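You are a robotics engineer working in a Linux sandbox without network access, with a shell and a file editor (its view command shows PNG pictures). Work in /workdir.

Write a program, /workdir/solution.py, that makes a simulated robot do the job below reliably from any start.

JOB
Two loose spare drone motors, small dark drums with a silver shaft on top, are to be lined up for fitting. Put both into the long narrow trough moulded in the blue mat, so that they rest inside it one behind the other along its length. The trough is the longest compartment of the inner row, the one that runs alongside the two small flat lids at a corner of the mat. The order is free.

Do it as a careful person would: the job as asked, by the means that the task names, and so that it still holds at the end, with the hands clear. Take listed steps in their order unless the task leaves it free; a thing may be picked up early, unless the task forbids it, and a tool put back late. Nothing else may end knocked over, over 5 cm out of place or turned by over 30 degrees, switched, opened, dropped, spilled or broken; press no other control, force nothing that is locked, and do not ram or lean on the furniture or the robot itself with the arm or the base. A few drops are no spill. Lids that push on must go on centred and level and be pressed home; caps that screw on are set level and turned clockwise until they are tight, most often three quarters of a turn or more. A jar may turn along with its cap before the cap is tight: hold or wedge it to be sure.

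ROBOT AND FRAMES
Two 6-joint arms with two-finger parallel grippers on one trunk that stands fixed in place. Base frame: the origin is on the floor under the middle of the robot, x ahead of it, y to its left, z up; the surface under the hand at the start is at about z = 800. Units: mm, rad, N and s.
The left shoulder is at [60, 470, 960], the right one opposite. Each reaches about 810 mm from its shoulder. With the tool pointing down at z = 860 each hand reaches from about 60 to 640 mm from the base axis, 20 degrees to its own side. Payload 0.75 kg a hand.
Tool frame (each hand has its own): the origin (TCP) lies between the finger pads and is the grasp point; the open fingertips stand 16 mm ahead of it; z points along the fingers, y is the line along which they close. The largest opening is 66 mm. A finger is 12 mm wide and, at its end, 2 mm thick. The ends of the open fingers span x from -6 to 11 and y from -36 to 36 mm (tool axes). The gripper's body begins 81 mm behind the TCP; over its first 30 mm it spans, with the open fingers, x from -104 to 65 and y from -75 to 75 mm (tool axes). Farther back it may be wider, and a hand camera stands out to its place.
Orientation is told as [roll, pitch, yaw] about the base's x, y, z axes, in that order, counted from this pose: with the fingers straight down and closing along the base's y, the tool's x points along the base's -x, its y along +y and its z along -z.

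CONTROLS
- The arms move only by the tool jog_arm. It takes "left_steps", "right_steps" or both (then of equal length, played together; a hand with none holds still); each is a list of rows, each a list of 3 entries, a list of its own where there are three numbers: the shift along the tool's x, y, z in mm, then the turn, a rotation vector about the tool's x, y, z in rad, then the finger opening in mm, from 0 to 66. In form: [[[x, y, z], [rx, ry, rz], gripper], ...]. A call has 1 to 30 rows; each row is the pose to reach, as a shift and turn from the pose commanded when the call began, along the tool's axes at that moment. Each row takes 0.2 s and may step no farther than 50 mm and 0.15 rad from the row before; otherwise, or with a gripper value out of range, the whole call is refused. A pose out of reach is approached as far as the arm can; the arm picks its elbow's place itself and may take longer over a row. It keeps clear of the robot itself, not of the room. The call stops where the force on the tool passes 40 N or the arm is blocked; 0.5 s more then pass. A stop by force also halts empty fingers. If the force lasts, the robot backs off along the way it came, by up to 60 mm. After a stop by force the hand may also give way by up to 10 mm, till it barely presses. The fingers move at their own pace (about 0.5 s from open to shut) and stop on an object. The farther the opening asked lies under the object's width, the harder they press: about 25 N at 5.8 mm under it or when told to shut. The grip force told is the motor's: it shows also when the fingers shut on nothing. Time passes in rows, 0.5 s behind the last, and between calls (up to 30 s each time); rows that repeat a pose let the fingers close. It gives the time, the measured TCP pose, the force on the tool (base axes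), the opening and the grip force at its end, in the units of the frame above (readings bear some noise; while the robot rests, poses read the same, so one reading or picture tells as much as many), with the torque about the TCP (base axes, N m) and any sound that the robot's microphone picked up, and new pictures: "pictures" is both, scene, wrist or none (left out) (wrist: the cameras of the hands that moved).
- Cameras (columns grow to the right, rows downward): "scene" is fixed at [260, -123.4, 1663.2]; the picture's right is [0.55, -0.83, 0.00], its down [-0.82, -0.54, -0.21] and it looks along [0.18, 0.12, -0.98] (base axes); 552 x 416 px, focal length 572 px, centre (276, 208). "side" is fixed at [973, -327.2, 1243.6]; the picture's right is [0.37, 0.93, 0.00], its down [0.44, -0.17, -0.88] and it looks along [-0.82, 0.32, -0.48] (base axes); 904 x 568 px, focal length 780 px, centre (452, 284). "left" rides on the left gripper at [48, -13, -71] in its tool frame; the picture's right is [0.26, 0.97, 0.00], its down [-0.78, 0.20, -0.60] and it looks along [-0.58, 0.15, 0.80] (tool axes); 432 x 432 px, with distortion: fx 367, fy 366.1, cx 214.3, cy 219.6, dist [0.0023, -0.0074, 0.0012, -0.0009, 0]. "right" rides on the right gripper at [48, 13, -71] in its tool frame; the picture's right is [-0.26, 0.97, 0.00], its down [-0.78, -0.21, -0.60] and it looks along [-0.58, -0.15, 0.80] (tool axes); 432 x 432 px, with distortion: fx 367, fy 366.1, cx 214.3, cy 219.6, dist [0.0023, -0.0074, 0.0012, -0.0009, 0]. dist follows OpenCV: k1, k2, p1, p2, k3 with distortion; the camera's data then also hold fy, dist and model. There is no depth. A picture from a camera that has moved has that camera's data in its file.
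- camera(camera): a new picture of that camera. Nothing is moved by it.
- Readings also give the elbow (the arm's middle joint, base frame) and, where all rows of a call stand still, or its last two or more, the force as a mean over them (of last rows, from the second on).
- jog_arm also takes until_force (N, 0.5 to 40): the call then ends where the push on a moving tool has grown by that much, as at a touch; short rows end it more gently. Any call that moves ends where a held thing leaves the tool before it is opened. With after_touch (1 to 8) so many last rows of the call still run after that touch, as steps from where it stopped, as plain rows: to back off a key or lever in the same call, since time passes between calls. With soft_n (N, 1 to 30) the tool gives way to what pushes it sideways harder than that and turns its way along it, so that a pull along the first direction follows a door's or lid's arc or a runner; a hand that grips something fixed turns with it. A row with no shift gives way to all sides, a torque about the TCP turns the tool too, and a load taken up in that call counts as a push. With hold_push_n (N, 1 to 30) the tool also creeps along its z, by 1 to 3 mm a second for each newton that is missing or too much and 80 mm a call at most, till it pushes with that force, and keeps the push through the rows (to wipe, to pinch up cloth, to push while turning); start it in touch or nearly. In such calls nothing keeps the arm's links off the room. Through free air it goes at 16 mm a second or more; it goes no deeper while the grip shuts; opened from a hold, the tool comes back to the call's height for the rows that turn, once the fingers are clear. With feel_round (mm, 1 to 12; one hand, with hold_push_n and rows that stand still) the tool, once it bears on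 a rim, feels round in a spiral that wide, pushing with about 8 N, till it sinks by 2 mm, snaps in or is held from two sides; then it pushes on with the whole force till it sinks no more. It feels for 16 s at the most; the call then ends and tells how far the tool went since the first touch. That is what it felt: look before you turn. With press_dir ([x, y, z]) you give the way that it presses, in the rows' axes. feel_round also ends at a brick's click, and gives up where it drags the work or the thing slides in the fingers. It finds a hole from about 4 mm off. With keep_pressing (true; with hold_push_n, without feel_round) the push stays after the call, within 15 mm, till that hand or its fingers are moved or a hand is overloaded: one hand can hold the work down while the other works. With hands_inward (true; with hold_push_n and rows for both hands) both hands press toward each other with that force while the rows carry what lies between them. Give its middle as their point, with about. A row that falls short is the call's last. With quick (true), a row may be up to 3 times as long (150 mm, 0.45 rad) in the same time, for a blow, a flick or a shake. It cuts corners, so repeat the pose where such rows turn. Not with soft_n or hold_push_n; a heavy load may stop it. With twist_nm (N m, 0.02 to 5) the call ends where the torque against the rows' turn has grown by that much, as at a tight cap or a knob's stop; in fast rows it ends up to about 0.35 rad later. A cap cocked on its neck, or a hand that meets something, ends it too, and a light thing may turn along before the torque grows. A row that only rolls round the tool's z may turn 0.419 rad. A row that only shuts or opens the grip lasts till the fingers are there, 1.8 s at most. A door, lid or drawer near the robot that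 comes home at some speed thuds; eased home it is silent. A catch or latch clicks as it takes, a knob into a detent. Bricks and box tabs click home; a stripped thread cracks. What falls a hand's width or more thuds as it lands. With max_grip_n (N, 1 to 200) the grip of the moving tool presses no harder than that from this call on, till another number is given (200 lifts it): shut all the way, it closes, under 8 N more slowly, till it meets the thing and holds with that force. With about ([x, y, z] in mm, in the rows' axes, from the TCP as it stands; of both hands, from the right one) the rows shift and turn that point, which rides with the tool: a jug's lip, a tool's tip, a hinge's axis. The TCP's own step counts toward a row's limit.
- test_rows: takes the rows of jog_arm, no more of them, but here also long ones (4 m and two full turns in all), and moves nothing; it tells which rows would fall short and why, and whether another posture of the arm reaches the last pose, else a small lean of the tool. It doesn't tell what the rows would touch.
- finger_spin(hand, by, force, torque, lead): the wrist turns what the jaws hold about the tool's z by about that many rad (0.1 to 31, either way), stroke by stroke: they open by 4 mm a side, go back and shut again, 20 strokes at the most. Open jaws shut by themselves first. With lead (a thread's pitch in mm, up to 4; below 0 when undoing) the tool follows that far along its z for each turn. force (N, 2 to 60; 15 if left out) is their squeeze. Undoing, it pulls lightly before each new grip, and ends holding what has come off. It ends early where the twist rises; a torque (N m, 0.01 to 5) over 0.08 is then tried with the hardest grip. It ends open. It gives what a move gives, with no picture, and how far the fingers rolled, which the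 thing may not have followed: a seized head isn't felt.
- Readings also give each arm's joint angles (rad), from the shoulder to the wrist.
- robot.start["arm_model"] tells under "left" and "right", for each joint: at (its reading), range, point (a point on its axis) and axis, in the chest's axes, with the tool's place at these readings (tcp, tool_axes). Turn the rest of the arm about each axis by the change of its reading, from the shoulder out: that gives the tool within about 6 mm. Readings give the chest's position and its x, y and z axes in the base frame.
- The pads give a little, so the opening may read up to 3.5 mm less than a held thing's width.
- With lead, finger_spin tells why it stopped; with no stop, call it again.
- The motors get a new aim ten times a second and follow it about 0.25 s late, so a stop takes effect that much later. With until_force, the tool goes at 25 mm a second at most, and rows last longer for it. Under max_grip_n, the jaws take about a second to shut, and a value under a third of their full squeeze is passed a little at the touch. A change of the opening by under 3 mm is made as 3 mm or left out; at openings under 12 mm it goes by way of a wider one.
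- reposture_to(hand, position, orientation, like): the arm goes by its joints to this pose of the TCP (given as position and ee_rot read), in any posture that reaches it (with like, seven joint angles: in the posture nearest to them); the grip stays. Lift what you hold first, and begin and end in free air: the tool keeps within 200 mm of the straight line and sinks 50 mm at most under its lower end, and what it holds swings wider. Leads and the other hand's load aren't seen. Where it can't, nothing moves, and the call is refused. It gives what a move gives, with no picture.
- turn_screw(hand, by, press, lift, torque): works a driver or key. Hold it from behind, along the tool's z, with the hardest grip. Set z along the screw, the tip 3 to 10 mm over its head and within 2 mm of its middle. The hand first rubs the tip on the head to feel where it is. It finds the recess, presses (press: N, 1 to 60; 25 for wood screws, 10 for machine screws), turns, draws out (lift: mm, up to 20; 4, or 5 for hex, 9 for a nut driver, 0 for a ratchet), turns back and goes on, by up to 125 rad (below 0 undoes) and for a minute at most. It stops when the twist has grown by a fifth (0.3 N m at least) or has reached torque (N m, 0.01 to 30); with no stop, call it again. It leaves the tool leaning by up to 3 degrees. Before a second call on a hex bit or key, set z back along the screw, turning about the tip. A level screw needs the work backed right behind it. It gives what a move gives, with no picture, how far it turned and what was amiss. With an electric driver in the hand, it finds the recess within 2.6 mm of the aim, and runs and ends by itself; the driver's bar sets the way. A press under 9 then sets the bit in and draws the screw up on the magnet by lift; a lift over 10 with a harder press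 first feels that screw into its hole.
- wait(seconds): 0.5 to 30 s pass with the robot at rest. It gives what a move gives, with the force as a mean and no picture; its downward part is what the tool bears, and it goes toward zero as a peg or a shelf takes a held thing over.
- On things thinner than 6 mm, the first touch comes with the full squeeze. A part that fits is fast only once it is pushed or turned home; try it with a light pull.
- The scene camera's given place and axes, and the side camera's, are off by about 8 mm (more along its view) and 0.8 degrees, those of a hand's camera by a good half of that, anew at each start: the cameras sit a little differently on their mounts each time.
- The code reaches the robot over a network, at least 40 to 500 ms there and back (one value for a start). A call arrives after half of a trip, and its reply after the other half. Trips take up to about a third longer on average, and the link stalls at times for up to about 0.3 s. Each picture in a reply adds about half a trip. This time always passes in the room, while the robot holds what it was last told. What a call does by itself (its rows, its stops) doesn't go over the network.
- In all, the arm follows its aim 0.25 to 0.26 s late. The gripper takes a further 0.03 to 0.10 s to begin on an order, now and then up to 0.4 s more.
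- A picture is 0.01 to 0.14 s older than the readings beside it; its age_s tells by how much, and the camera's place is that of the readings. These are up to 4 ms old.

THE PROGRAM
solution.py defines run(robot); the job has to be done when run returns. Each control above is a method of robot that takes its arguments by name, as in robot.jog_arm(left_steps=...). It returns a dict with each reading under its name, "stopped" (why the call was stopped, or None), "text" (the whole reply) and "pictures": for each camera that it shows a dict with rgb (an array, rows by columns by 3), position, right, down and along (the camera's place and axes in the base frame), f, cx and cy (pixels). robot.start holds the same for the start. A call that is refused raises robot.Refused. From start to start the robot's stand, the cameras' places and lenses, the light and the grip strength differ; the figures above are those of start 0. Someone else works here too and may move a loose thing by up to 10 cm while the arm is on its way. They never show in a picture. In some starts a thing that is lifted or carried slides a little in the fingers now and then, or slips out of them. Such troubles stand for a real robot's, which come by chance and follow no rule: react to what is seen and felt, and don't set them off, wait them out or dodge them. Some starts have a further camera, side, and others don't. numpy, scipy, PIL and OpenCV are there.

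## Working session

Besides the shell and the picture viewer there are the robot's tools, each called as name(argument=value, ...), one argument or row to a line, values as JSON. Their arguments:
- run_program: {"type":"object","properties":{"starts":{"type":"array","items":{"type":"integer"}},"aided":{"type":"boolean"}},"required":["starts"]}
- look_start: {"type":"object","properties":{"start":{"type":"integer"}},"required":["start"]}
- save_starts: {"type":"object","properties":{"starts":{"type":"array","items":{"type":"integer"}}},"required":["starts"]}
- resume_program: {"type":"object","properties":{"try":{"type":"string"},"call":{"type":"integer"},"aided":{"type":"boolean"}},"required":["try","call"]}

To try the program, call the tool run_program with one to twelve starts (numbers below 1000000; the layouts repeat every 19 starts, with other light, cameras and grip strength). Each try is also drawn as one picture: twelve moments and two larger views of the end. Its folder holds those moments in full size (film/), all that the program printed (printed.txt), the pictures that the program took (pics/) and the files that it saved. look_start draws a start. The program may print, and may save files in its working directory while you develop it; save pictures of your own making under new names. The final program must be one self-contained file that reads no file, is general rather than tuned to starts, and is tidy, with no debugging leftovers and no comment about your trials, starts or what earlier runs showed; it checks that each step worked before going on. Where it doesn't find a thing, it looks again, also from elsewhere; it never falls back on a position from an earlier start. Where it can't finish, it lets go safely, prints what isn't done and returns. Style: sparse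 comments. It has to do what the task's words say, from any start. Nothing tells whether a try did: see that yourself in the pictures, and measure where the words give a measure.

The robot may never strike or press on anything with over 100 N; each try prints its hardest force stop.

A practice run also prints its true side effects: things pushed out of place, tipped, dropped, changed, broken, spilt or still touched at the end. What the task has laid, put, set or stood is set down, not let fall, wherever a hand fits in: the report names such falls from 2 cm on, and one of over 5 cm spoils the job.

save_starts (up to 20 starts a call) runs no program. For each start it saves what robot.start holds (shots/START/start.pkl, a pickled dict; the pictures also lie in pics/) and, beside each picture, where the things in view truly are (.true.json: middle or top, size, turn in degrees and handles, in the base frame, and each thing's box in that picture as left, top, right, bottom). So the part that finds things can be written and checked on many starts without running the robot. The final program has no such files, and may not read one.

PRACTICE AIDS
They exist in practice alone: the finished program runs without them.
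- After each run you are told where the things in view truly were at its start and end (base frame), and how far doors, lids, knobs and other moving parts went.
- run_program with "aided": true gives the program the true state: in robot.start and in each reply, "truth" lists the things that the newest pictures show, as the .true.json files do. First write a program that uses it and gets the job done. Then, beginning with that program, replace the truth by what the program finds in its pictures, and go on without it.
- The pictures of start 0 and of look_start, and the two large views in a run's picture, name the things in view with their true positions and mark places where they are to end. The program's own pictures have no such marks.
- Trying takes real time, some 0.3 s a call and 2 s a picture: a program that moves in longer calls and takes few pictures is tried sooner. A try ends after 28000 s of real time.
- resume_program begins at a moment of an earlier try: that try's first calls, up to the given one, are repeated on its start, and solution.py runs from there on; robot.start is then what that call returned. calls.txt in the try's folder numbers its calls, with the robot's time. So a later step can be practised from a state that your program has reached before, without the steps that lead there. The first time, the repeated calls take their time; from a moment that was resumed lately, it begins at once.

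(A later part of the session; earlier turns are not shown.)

View /workdir/m0.png

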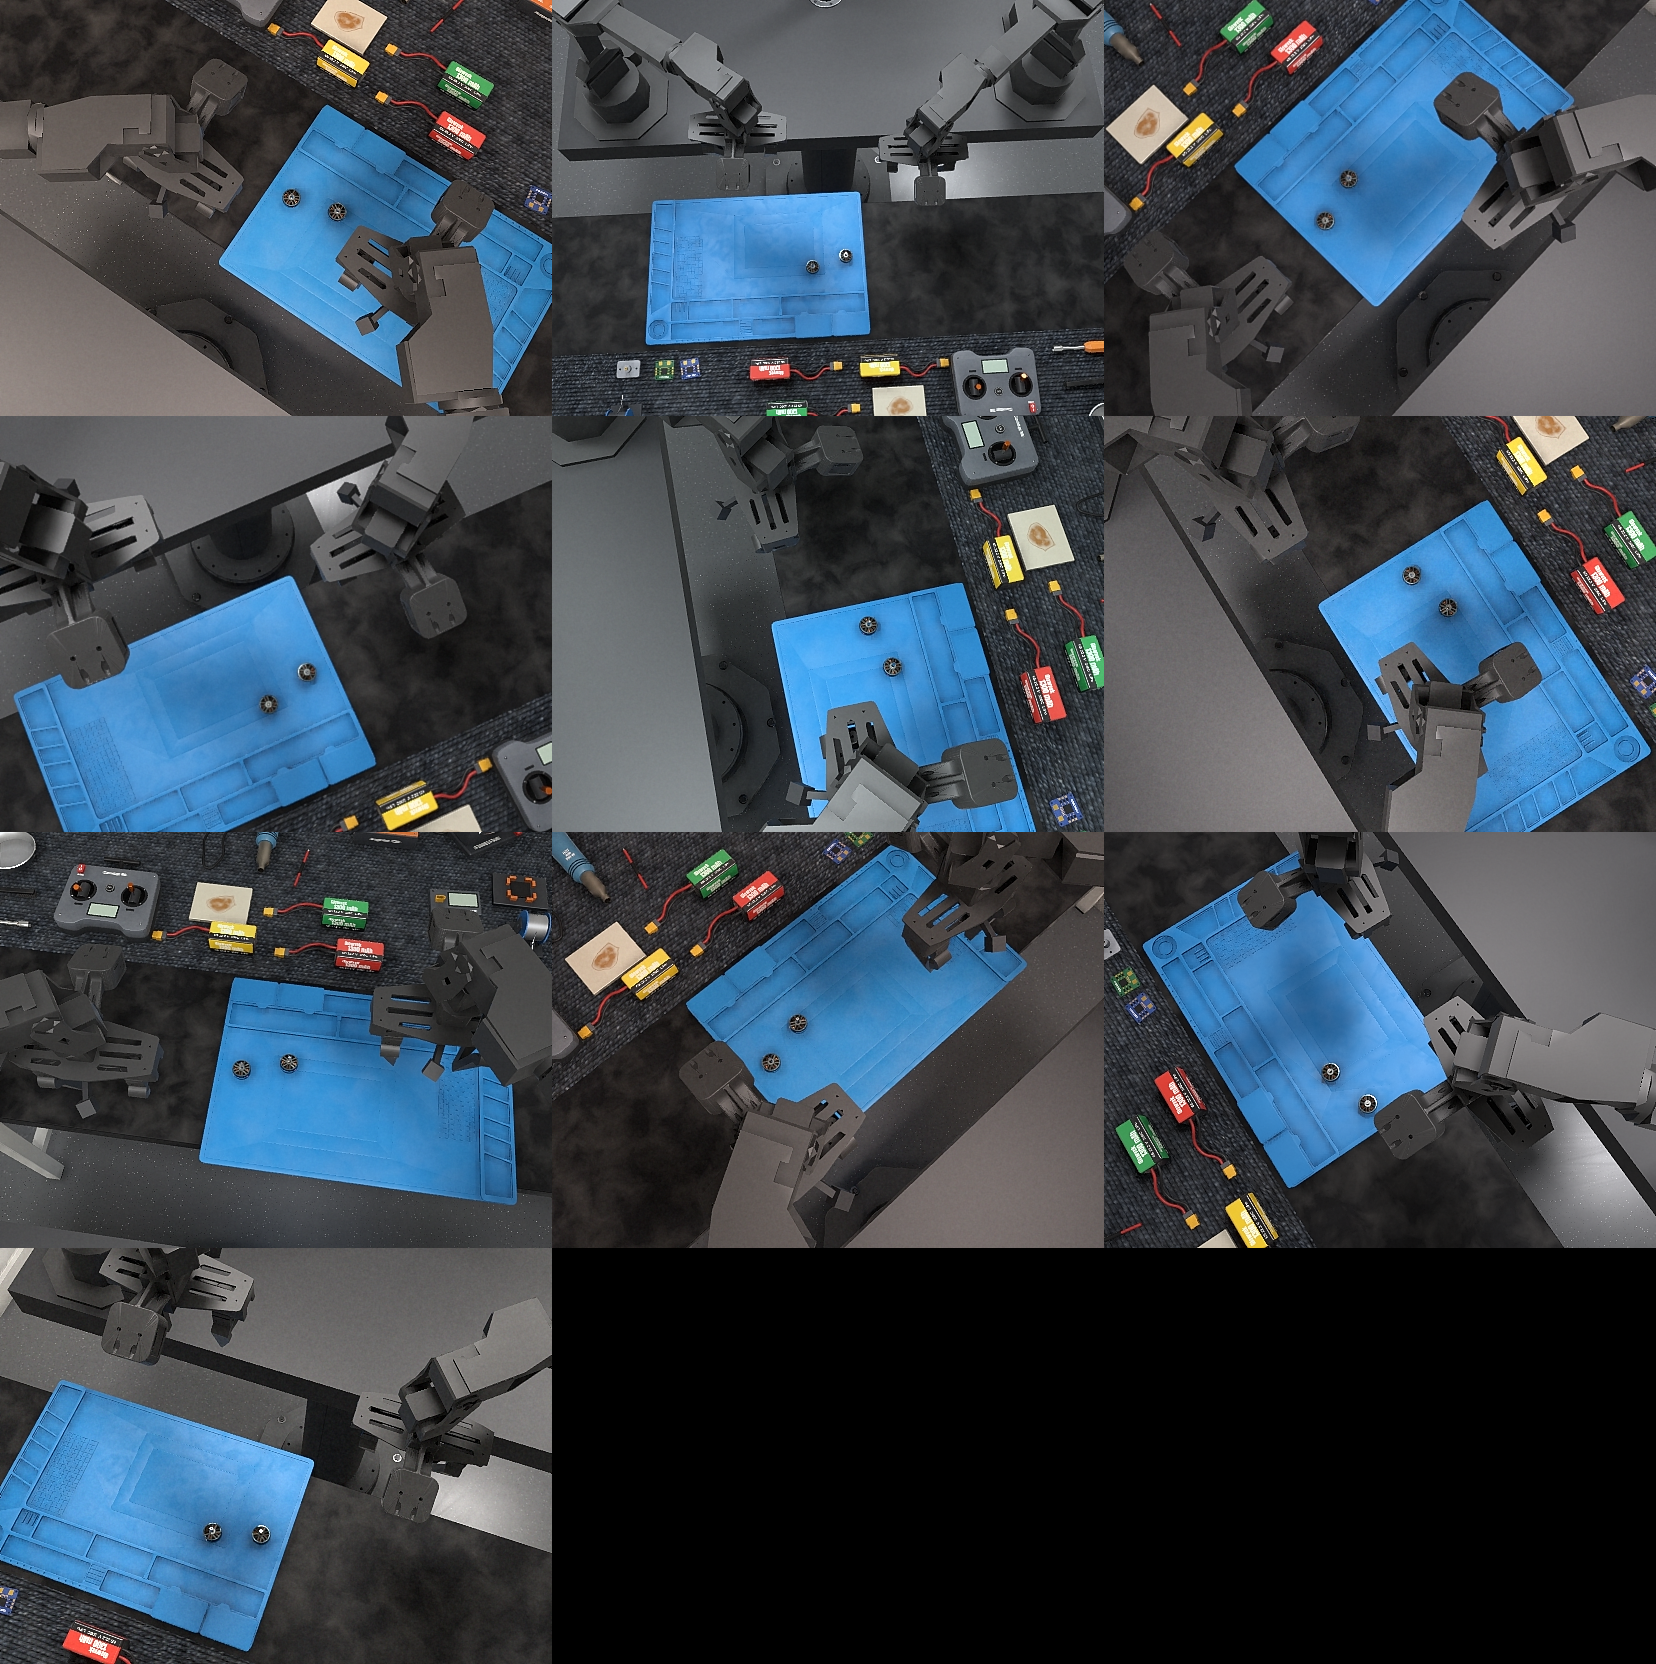

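View /workdir/m1.png

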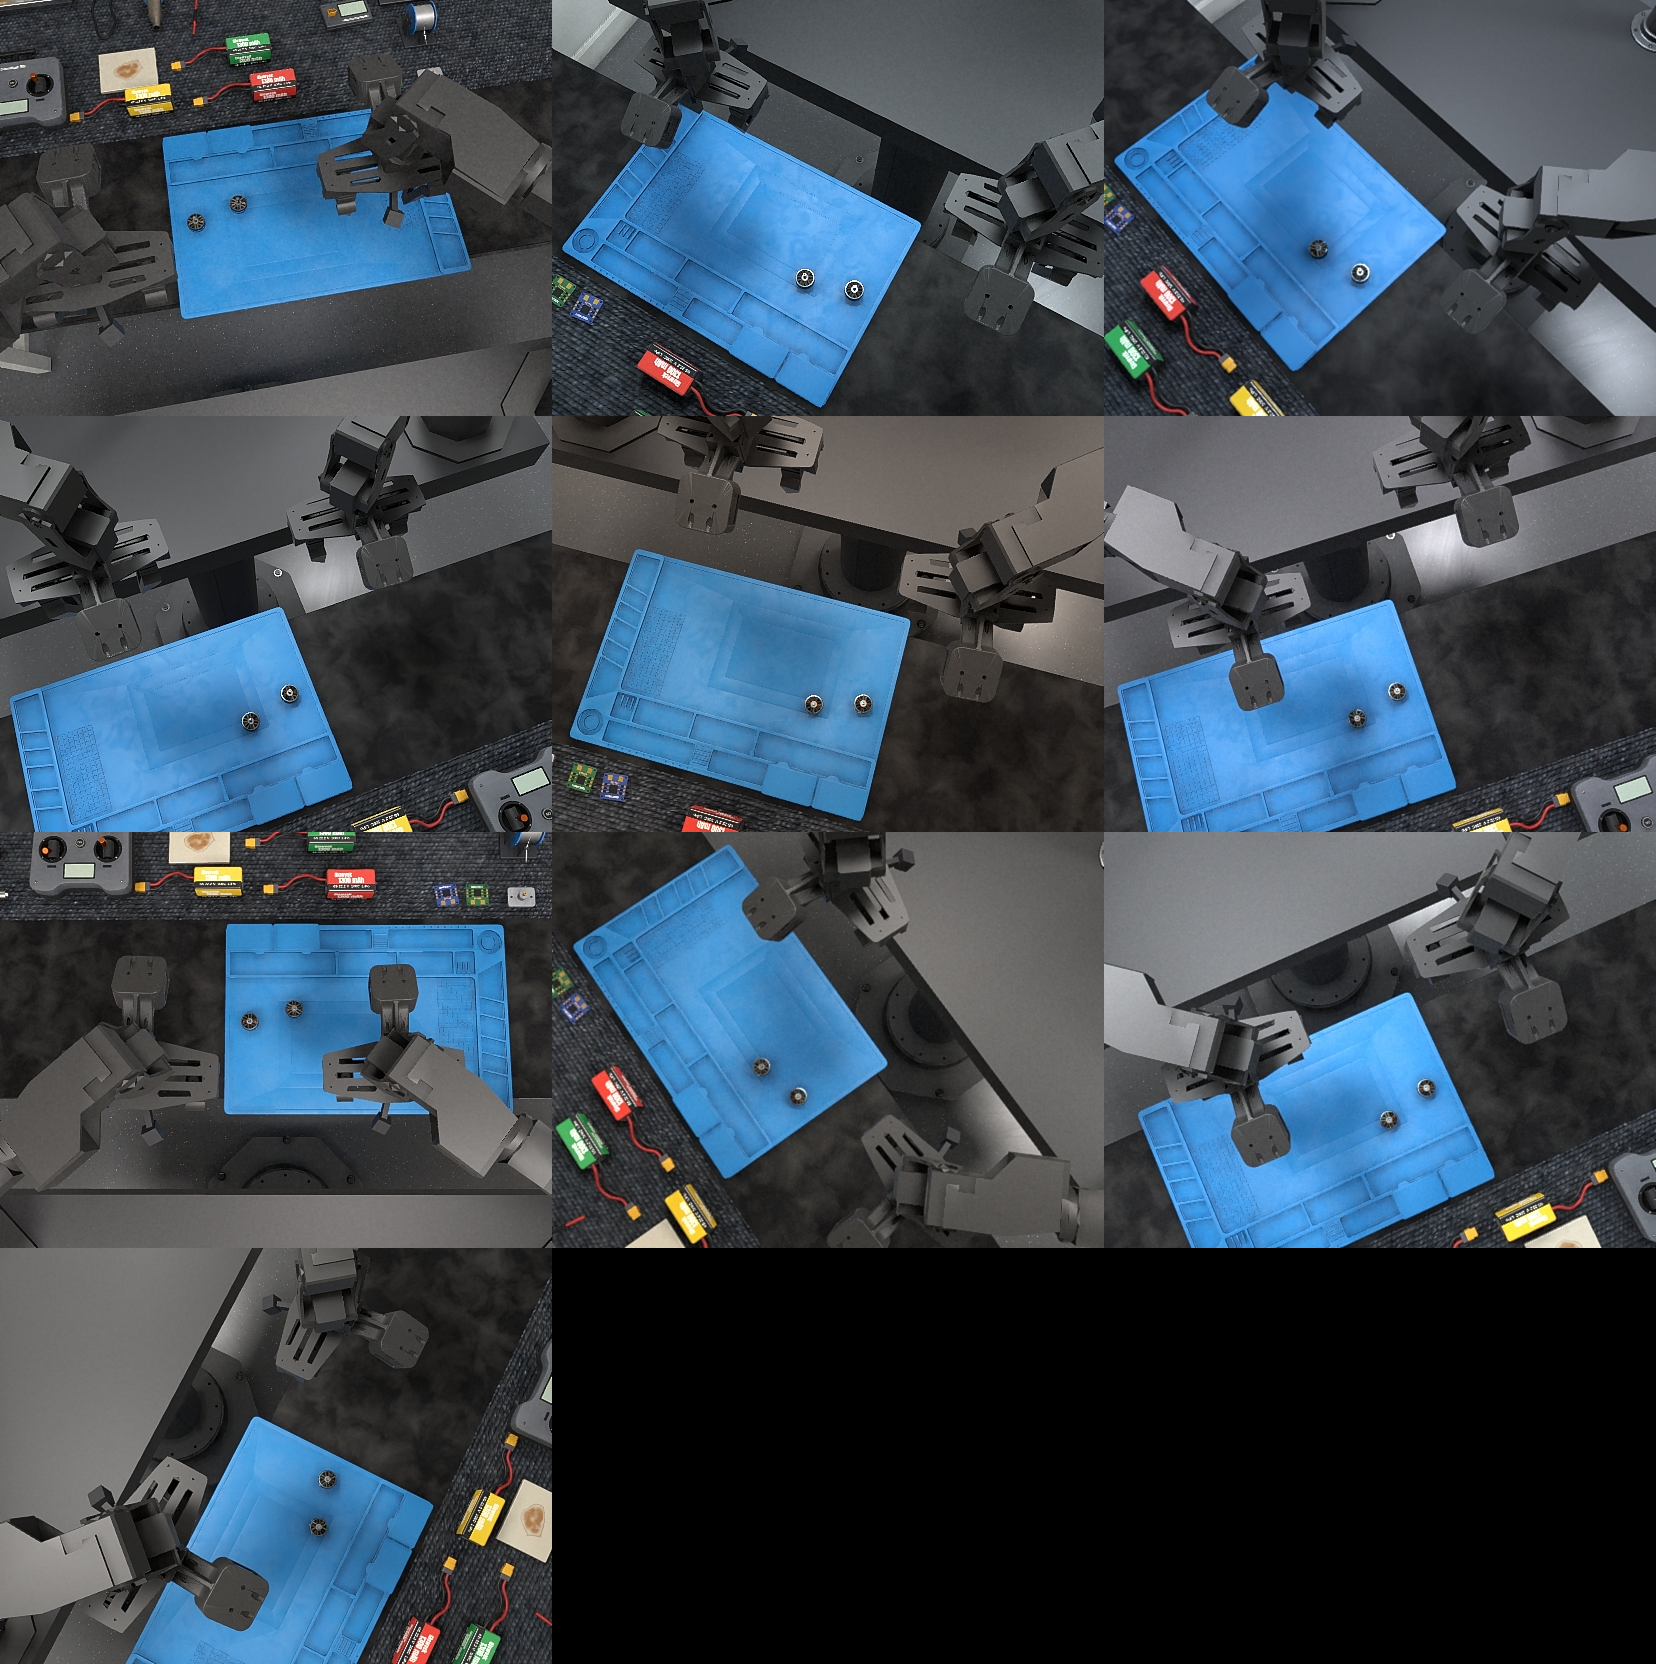

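```bash
cd /workdir; python3 -c "
from PIL import Image
W=Image.new('RGB',(432*4,432*3))
for i in range(6):
    for j,c in enumerate(['left','right']):
        k=i*2+j
        W.paste(Image.open(f'shots/{i}/pics/000_{c}.png'),((k%4)*432,(k//4)*432))
W.save('m0.png')
W=Image.new('RGB',(904*2,568*3))
for i in range(6):
    W.paste(Image.open(f'shots/{i+1}/pics/000_side.png'),((i%2)*904,(i//2)*568))
W.save('m1.png')
"
python3 - <<'E'
import pickle
for s in range(20):
    d=pickle.load(open(f'/workdir/shots/{s}/start.pkl','rb'))
    print(s,[(c,p['rgb'].shape[:2],p['f'],p['position'].tolist()) for c,p in d['pictures'].items() if c in('scene','side')], d['pictures']['right']['f'],d['pictures']['right']['dist'], d['pictures']['right']['rgb'].shape)
E
```

```text
0 [('scene', (416, 552), 571.5, [260.0, -123.4, 1663.2]), ('side', (568, 904), 780.3, [973.0, -327.2, 1243.6])] 367.0 [ 0.0023 -0.0074  0.0012 -0.0009  0.    ] (432, 432, 3)
1 [('scene', (416, 552), 571.5, [717.2, -41.6, 1972.6]), ('side', (568, 904), 780.3, [500.3, -704.9, 1072.0])] 367.0 [ 0.0023 -0.0074  0.0012 -0.0009  0.    ] (432, 432, 3)
2 [('scene', (416, 552), 571.5, [298.9, 81.2, 1687.1]), ('side', (568, 904), 780.3, [1047.4, 142.6, 1211.2])] 367.0 [ 0.0023 -0.0074  0.0012 -0.0009  0.    ] (432, 432, 3)
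3 [('scene', (416, 552), 571.5, [459.5, -94.4, 1673.2]), ('side', (568, 904), 752.2, [937.8, -389.5, 1252.1])] 367.0 [ 0.0023 -0.0074  0.0012 -0.0009  0.    ] (432, 432, 3)
4 [('scene', (416, 552), 571.5, [329.9, -212.3, 1647.0]), ('side', (568, 904), 742.2, [934.9, -426.6, 1140.4])] 367.0 [ 0.0023 -0.0074  0.0012 -0.0009  0.    ] (432, 432, 3)
5 [('scene', (416, 552), 571.5, [333.4, -36.3, 1674.3]), ('side', (568, 904), 780.3, [259.2, -620.1, 1224.0])] 367.0 [ 0.0023 -0.0074  0.0012 -0.0009  0.    ] (432, 432, 3)
6 [('scene', (416, 552), 571.5, [121.5, -126.1, 1621.4]), ('side', (568, 904), 780.3, [1024.5, 36.4, 1195.3])] 367.0 [ 0.0023 -0.0074  0.0012 -0.0009  0.    ] (432, 432, 3)
7 [('scene', (416, 552), 571.5, [224.9, 86.6, 1632.4]), ('side', (568, 904), 750.0, [899.4, 368.7, 1112.9])] 367.0 [ 0.0023 -0.0074  0.0012 -0.0009  0.    ] (432, 432, 3)
8 [('scene', (416, 552), 571.5, [453.5, 137.0, 1645.9]), ('side', (568, 904), 768.7, [985.9, -236.3, 1205.1])] 367.0 [ 0.0023 -0.0074  0.0012 -0.0009  0.    ] (432, 432, 3)
9 [('scene', (416, 552), 571.5, [635.6, 47.4, 1640.5]), ('side', (568, 904), 757.0, [964.7, -384.9, 1196.0])] 367.0 [ 0.0023 -0.0074  0.0012 -0.0009  0.    ] (432, 432, 3)
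10 [('scene', (416, 552), 534.9, [143.3, -56.4, 1623.2]), ('side', (568, 904), 734.8, [900.6, 361.0, 1092.1])] 367.0 [ 0.0023 -0.0074  0.0012 -0.0009  0.    ] (432, 432, 3)
11 [('scene', (416, 552), 571.5, [623.0, 126.8, 1613.3]), ('side', (568, 904), 780.3, [839.3, -444.3, 1229.7])] 367.0 [ 0.0023 -0.0074  0.0012 -0.0009  0.    ] (432, 432, 3)
12 [('scene', (416, 552), 571.5, [562.1, 142.6, 1638.9]), ('side', (568, 904), 780.3, [1031.6, 209.5, 1117.6])] 367.0 [ 0.0023 -0.0074  0.0012 -0.0009  0.    ] (432, 432, 3)
13 [('scene', (416, 552), 544.8, [609.7, -68.9, 1635.0]), ('side', (568, 904), 744.6, [987.1, -314.2, 1162.8])] 367.0 [ 0.0023 -0.0074  0.0012 -0.0009  0.    ] (432, 432, 3)
14 [('scene', (416, 552), 571.5, [505.0, 37.4, 1655.7]), ('side', (568, 904), 780.3, [588.8, -647.5, 1098.0])] 367.0 [ 0.0023 -0.0074  0.0012 -0.0009  0.    ] (432, 432, 3)
15 [('scene', (416, 552), 557.0, [521.8, -33.6, 1663.9]), ('side', (568, 904), 780.3, [442.7, 665.5, 1164.0])] 367.0 [ 0.0023 -0.0074  0.0012 -0.0009  0.    ] (432, 432, 3)
16 [('scene', (416, 552), 553.1, [307.5, 2.1, 1670.2]), ('side', (568, 904), 780.3, [726.3, 596.6, 1158.0])] 367.0 [ 0.0023 -0.0074  0.0012 -0.0009  0.    ] (432, 432, 3)
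17 [('scene', (416, 552), 571.5, [430.0, 63.5, 1694.3]), ('side', (568, 904), 780.3, [732.4, 605.6, 1219.2])] 367.0 [ 0.0023 -0.0074  0.0012 -0.0009  0.    ] (432, 432, 3)
18 [('scene', (416, 552), 571.5, [429.0, -12.3, 1667.3]), ('side', (568, 904), 780.3, [954.5, 319.2, 1202.5])] 367.0 [ 0.0023 -0.0074  0.0012 -0.0009  0.    ] (432, 432, 3)
19 [('scene', (416, 552), 571.5, [405.3, -114.1, 1682.3]), ('side', (568, 904), 780.3, [1031.4, -212.4, 1202.5])] 367.0 [ 0.0023 -0.0074  0.0012 -0.0009  0.    ] (432, 432, 3)
```

View /workdir/m0.png

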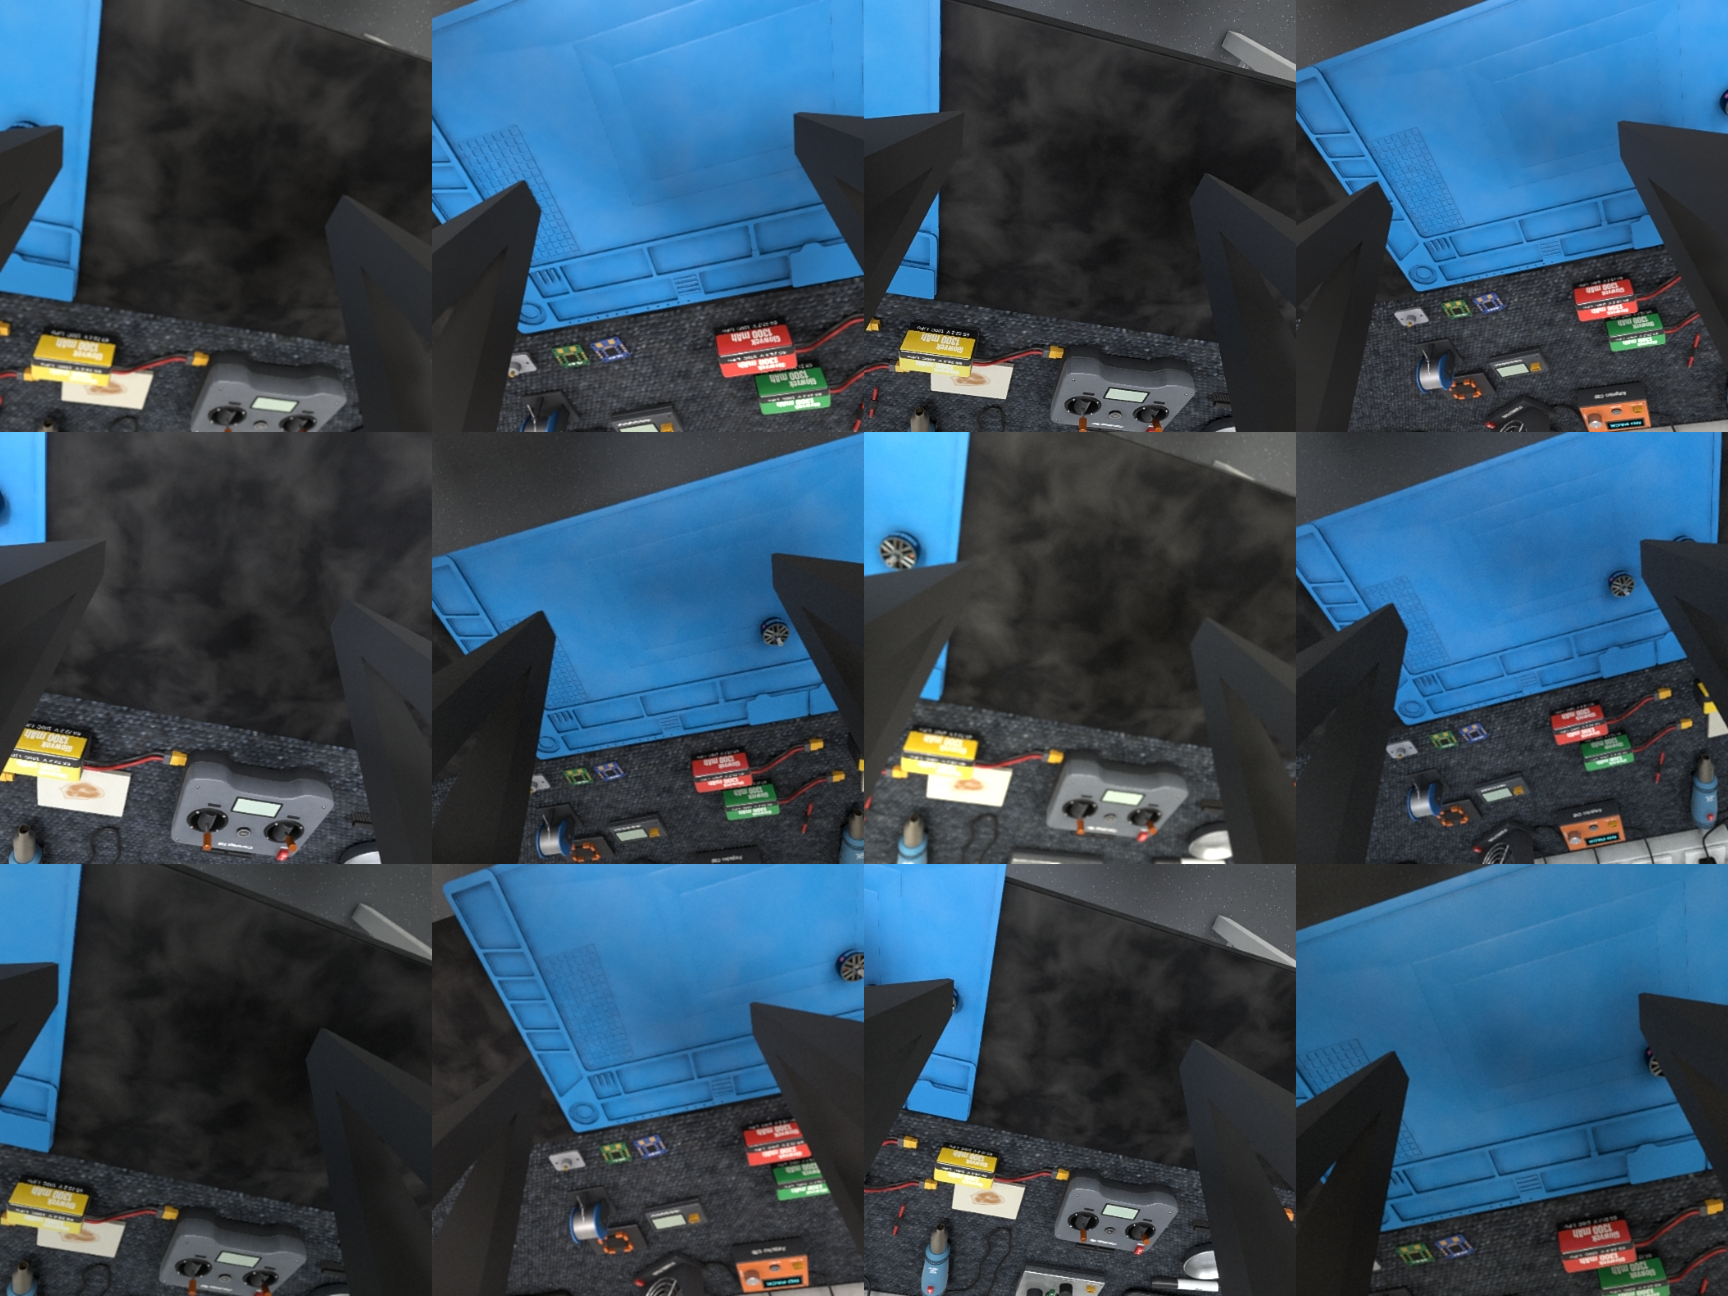

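View /workdir/m1.png

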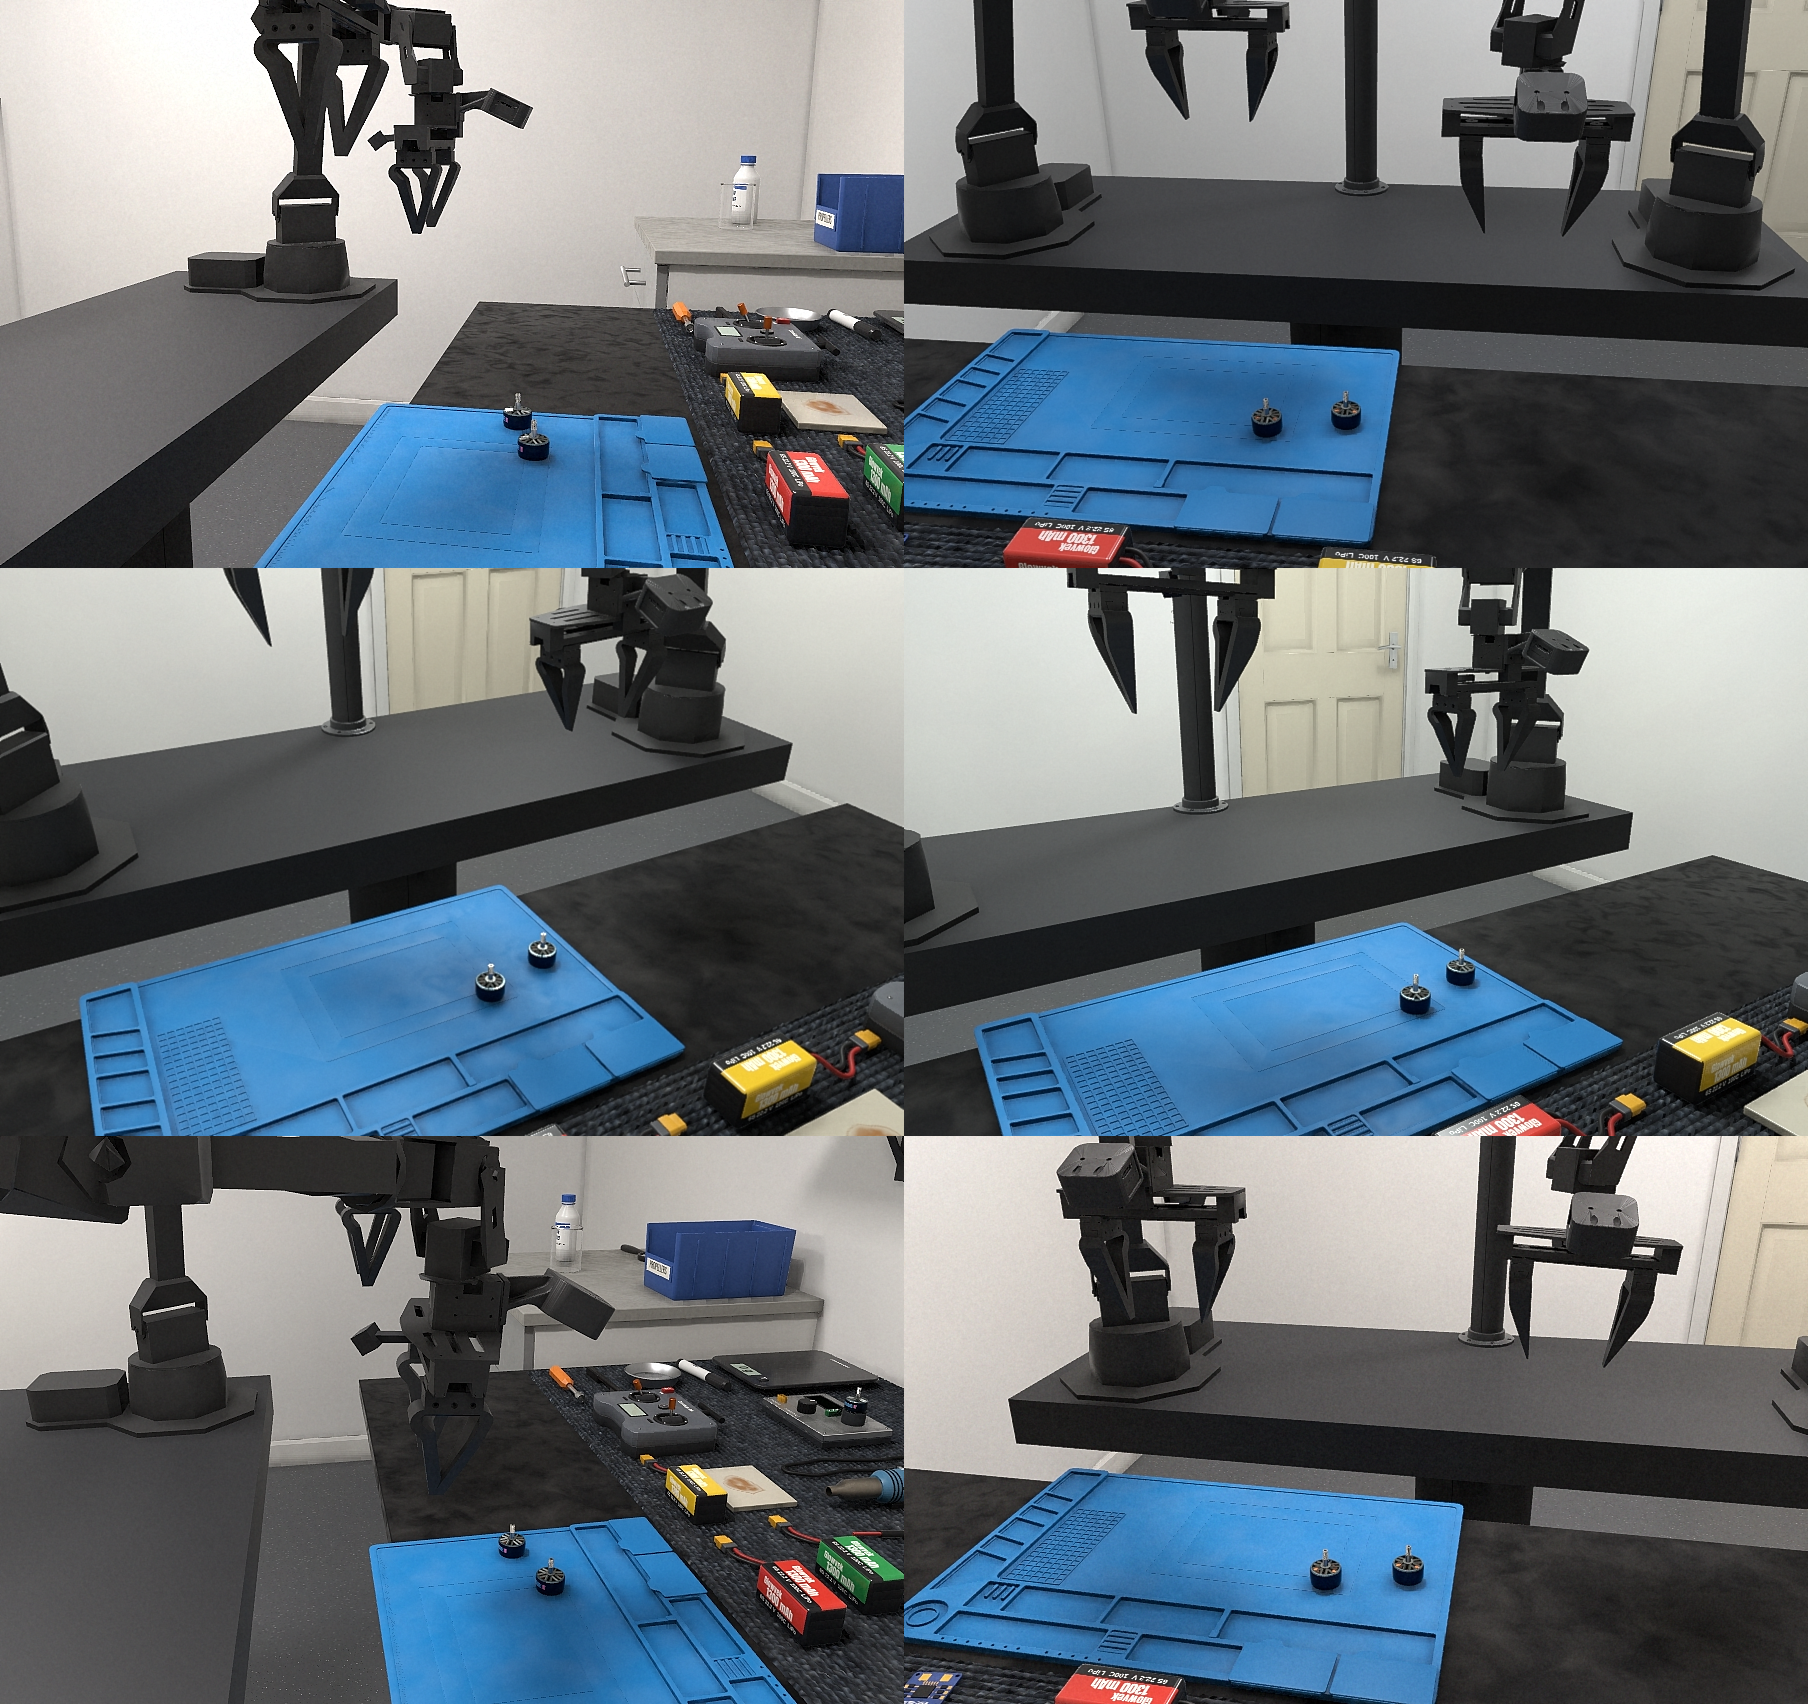

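```bash
cd /workdir; mkdir -p dev; cat > dev/base.py <<'E'
import numpy as np, pickle
from scipy.spatial.transform import Rotation as Rot
R0=np.diag([-1.,1,-1])
def pose(r,h):
    return np.array(r[h+'_position'],float), Rot.from_euler('xyz',r[h+'_ee_rot']).as_matrix()@R0
def att(yaw,lean,spin=0):
    return Rot.from_euler('z',yaw,degrees=True).as_matrix()@Rot.from_euler('y',-lean,degrees=True).as_matrix()@R0@Rot.from_euler('z',spin,degrees=True).as_matrix()
class X:
    def __init__(s,robot):
        s.robot=robot; s.r=robot.start; s.log=[]; s.gap={'left':66,'right':66}
    def go(s,h,p,R,gap=None,pics='none',step=35,tag='',hold=1,**kw):
        p0,Ra=pose(s.r,h)
        return s.rel(h,np.array(p)-p0,Rot.from_matrix(Ra.T@R).as_rotvec(),gap,pics,step,tag,hold,target=(np.array(p),R),**kw)
    def rel(s,h,d,w=(0,0,0),gap=None,pics='none',step=35,tag='',hold=1,target=None,**kw):
        p0,Ra=pose(s.r,h)
        if gap is not None: s.gap[h]=gap
        dt=Ra.T@np.array(d,float); w=np.array(w,float)
        n=int(max(1,np.ceil(np.linalg.norm(dt)/step),np.ceil(np.linalg.norm(w)/0.13)))
        rows=[[(dt*k/n).tolist(),(w*k/n).tolist(),s.gap[h]] for k in range(1,n+1)]
        rows+= [rows[-1]]*hold
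        s.r=s.robot.jog_arm(**{h+'_steps':rows[:30]},pictures=pics,**kw)
        s.r['tag']=tag; s.r['d']=d; s.r['hand']=h
        s.log.append(s.r)
        p1,R1=pose(s.r,h)
        msg=''
        if target: msg=f'err {np.round(p1-target[0],1)} rot {np.round(np.degrees(Rot.from_matrix(R1@target[1].T).as_rotvec()),1)}'
        print(len(s.log),tag,'d',np.round(d,1),'moved',np.round(p1-p0,1),'at',p1,msg,'F',s.r[h+'_ft_force'],'gap',s.r[h+'_finger_gap'],s.r[h+'_grip_force'],'q',s.r[h+'_joint angles'],s.r['stopped'])
        return s.r
    def save(s,name='log.pkl'):
        pickle.dump([s.robot.start]+s.log,open(name,'wb'))
E
cat dev/base.py > solution.py; cat >> solution.py <<'E'
def run(robot):
    x=X(robot)
    x.go('left',[300,330,1020],att(0,0),tag='park')
    print(x.r['text'])
    h='right'
    def at(p,R,tag,gap=None,pics='wrist'):
        x.go(h,p,R,tag=tag,gap=gap); x.go(h,p,R,tag=tag,pics=pics)
    at([400,-150,1000],att(0,0),'high')
    at([420,-120,930],att(0,0),'mid')
    at([480,-130,900],att(0,0),'mid2')
    at([480,-260,900],att(0,0),'mid3')
    at([480,-360,900],att(0,0),'mid3')
    at([480,-100,900],att(40,22),'lean')
    at([460,-110,865],att(40,22),'overmotor',pics='both')
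    at([536,-110,870],att(40,22),'overtrough')
    at([536,-110,845],att(40,22),'overtrough',gap=28,pics='both')
    for d in ([2,0,0],[2,0,0],[-2,0,0],[-2,0,0],[0,2,0],[0,2,0],[0,-2,0],[0,-2,0],[0,0,2],[0,0,2],[0,0,-2],[0,0,-2]):
        x.rel(h,d,tag='small')
    at([536,-60,850],att(40,22),'overtrough',gap=28)
    at([450,-150,960],att(40,22),'up',gap=66)
    at([450,-150,960],att(40,22,90),'spin')
    at([450,-150,960],att(40,22,165),'spin')
    at([500,-100,920],att(40,22,165),'far')
    at([536,-110,870],att(40,22,165),'far',pics='both')
    at([460,-110,870],att(40,22,165),'far',pics='both')
    print(x.r['text'])
    x.save()
E
```

```text
(no output)
```

run_program(
  starts=[0],
  aided=true,
)

```text
start 0: the program ran to its end; ended at 73 s after 45 calls; force stops 0; side effects: none; picture: runs/002_start0/film.png
truly, at the start (base frame, mm): spare motor middle [440.0, -40.0, 804.0], turned -90.0 degrees; long mat tray top [536.0, -92.0, 802.0], turned -90.0 degrees; spare motor middle [460.0, -110.0, 804.0], turned -90.0 degrees; spare motor's bell middle [440.0, -40.0, 813.0], turned to -0.0 degrees (shut 0.0, open 360.0); silicone work mat middle [447.0, -225.0, 803.0], turned -90.0 degrees; spare motor's bell middle [460.0, -110.0, 813.0], turned to -0.0 degrees (shut 0.0, open 360.0); outer screw box lid middle [579.0, -39.0, 807.0], turned to -0.0 degrees (shut 0.0, open 150.0); inner screw box lid middle [579.0, -115.0, 807.0], turned to -0.0 degrees (shut 0.0, open 150.0); battery pack middle [660.0, -200.0, 824.0], turned -90.0 degrees; battery pack middle [665.0, 10.0, 824.0], turned -90.0 degrees; black wire of the yellow pack middle [668.0, 85.0, 817.0]; plug of the yellow pack middle [665.0, 137.0, 809.0], turned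 0.0 degrees; red wire of the yellow pack middle [677.0, 85.0, 817.0]; black wire of the red pack middle [663.0, -125.0, 817.0]; red wire of the red pack middle [672.0, -125.0, 817.0]; circuit board middle [650.0, -360.0, 806.0], turned -82.0 degrees
truly, at the end (base frame, mm): spare motor middle [440.0, -40.0, 804.0], turned -90.0 degrees; long mat tray top [536.0, -92.0, 802.0], turned -90.0 degrees; spare motor middle [377.0, -122.0, 804.0], turned -79.0 degrees; spare motor's bell middle [440.0, -40.0, 813.0], turned to -0.0 degrees (shut 0.0, open 360.0); spare motor's bell middle [377.0, -122.0, 813.0], turned to -0.0 degrees (shut 0.0, open 360.0); inner screw box lid middle [579.0, -115.0, 807.0], turned to -0.0 degrees (shut 0.0, open 150.0); silicone work mat middle [447.0, -225.0, 803.0], turned -90.0 degrees; outer screw box lid middle [579.0, -39.0, 807.0], turned to -0.0 degrees (shut 0.0, open 150.0); black wire of the red pack middle [663.0, -125.0, 817.0]; plug of the red pack middle [660.0, -73.0, 809.0], turned 0.0 degrees; red wire of the red pack middle [672.0, -125.0, 817.0]; battery pack middle [660.0, -200.0, 824.0], turned -90.0 degrees; battery pack middle [665.0, 10.0, 824.0], turned -90.0 degrees; battery pack middle [740.0, -170.0, 824.0], turned -90.0 degrees; black wire of the green pack middle [743.0, -95.0, 817.0]; plug of the green pack middle [740.0, -43.0, 809.0], turned 0.0 degrees
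truly, parts that move: spare motor's bell turns from 0 (shut) to 360 (open) degrees: -0 at the start, -0 to -0 on the way, -0 at the end; spare motor's bell turns from 0 (shut) to 360 (open) degrees: -0 at the start, -0 to -0 on the way, -0 at the end; outer screw box lid turns from 0 (shut) to 150 (open) degrees: -0 at the start, -0 to -0 on the way, -0 at the end; inner screw box lid turns from 0 (shut) to 150 (open) degrees: -0 at the start, -0 to -0 on the way, -0 at the end; brass insert slides from 0 (shut) to 5 (open) mm: 0 at the start, 0 to 0 on the way, 0 at the end; spare motor's bell turns from 0 (shut) to 360 (open) degrees: -0 at the start, -0 to -0 on the way, -0 at the end; spare motor's bell turns from 0 (shut) to 360 (open) degrees: -0 at the start, -0 to -0 on the way, -0 at the end; spare motor's bell turns from 0 (shut) to 360 (open) degrees: -0 at the start, -0 to -0 on the way, -0 at the end
.8, -1.6] gap 66.0 0.1 q [0.681, 0.286, 0.0, 1.576, 0.01, 0.888, 1.55] None
38 spin d [-1.9  1.   0. ] moved [-3.2  0.4  0.4] at [ 448.7 -150.6  960.4] err [-1.3 -0.6  0.4] rot [-0.3  0.2 -0.1] F [0.8, 0.9, -5.9] gap 66.0 0.0 q [0.688, 0.286, 0.0, 1.573, 0.002, 0.906, 2.869] None
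39 spin d [ 1.3  0.6 -0.4] moved [0.5 2.  1.2] at [ 449.2 -148.6  961.6] err [-0.8  1.4  1.6] rot [ 0.2 -0.   0.3] F [7.3, 7.1, -0.5] gap 66.0 0.1 q [0.686, 0.284, 0.0, 1.573, 0.012, 0.897, 2.857] None
40 far d [ 50.8  48.6 -41.6] moved [ 52.7  46.8 -27.6] at [ 501.9 -101.8  934. ] err [ 1.9 -1.8 14. ] rot [ 0.7 -1.1 -0.1] F [-14.2, -13.4, -3.3] gap 66.0 0.1 q [0.695, 0.536, 0.0, 1.272, -0.002, 0.927, 2.878] None
41 far d [ -1.9   1.8 -14. ] moved [ -1.7   1.4 -13.2] at [ 500.2 -100.4  920.8] err [ 0.2 -0.4  0.8] rot [ 0.  -0.1 -0.1] F [-8.6, -9.0, 1.5] gap 66.0 0.0 q [0.7, 0.56, 0.0, 1.271, -0.003, 0.925, 2.885] None
42 far d [ 35.8  -9.6 -50.8] moved [ 32.4  -6.9 -52.4] at [ 532.6 -107.3  868.4] err [-3.4  2.7 -1.6] rot [0.  0.4 0. ] F [-16.0, -11.9, 1.9] gap 66.0 0.1 q [0.648, 0.698, 0.0, 1.203, 0.03, 0.862, 2.813] None
43 far d [ 3.4 -2.7  1.6] moved [ 4.9 -2.6  1.1] at [ 537.5 -109.9  869.5] err [ 1.5  0.1 -0.5] rot [-0. -0.  0.] F [-9.0, -5.4, 1.6] gap 66.0 0.1 q [0.639, 0.702, 0.0, 1.196, 0.03, 0.862, 2.803] None
44 far d [-77.5  -0.1   0.5] moved [-76.4  -2.1 -13.5] at [ 461.1 -112.   856. ] err [  1.1  -2.  -14. ] rot [-1.   1.1  0. ] F [15.1, 12.6, -3.0] gap 66.0 0.0 q [0.733, 0.536, 0.0, 1.536, -0.023, 0.71, 2.929] None
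45 far d [-1.1  2.  14. ] moved [-0.7  2.3 14.4] at [ 460.4 -109.7  870.4] err [0.4 0.3 0.4] rot [-0.1 -0.1 -0.1] F [12.3, 10.7, -4.1] gap 66.0 0.1 q [0.74, 0.504, 0.0, 1.545, -0.028, 0.707, 2.939] None
time_s: 72.1
left_position: [299.6, 330.1, 1021.7]
left_ee_rot: [-0.009, -0.001, 0.0]
left_ft_force: [2.0, -1.1, -1.3]
left_wrist_torque: [-0.03, -0.02, 0.02]
left_finger_gap: 66.0
left_grip_force: 0.0
left_joint angles: [0.524, -0.262, 0.0, 1.979, 0.007, 1.421, 0.522]
left_elbow: [42.0, 480.1, 1265.0]
right_position: [460.4, -109.7, 870.4]
right_ee_rot: [0.107, 0.37, -2.163]
right_ft_force: [12.3, 10.7, -4.1]
right_wrist_torque: [0.15, -0.08, 0.0]
right_finger_gap: 66.0
right_grip_force: 0.1
right_joint angles: [0.74, 0.504, 0.0, 1.545, -0.028, 0.707, 2.939]
right_elbow: [206.0, -336.8, 1194.0]
right joints allow a turn about the tool's z of: [0.0, -5.934]
chest position: [0.0, -0.1, 960.0]
chest axes: [[1.0, 0.0, 0.0], [0.0, 1.0, 0.0], [0.0, 0.0, 1.0]]
```

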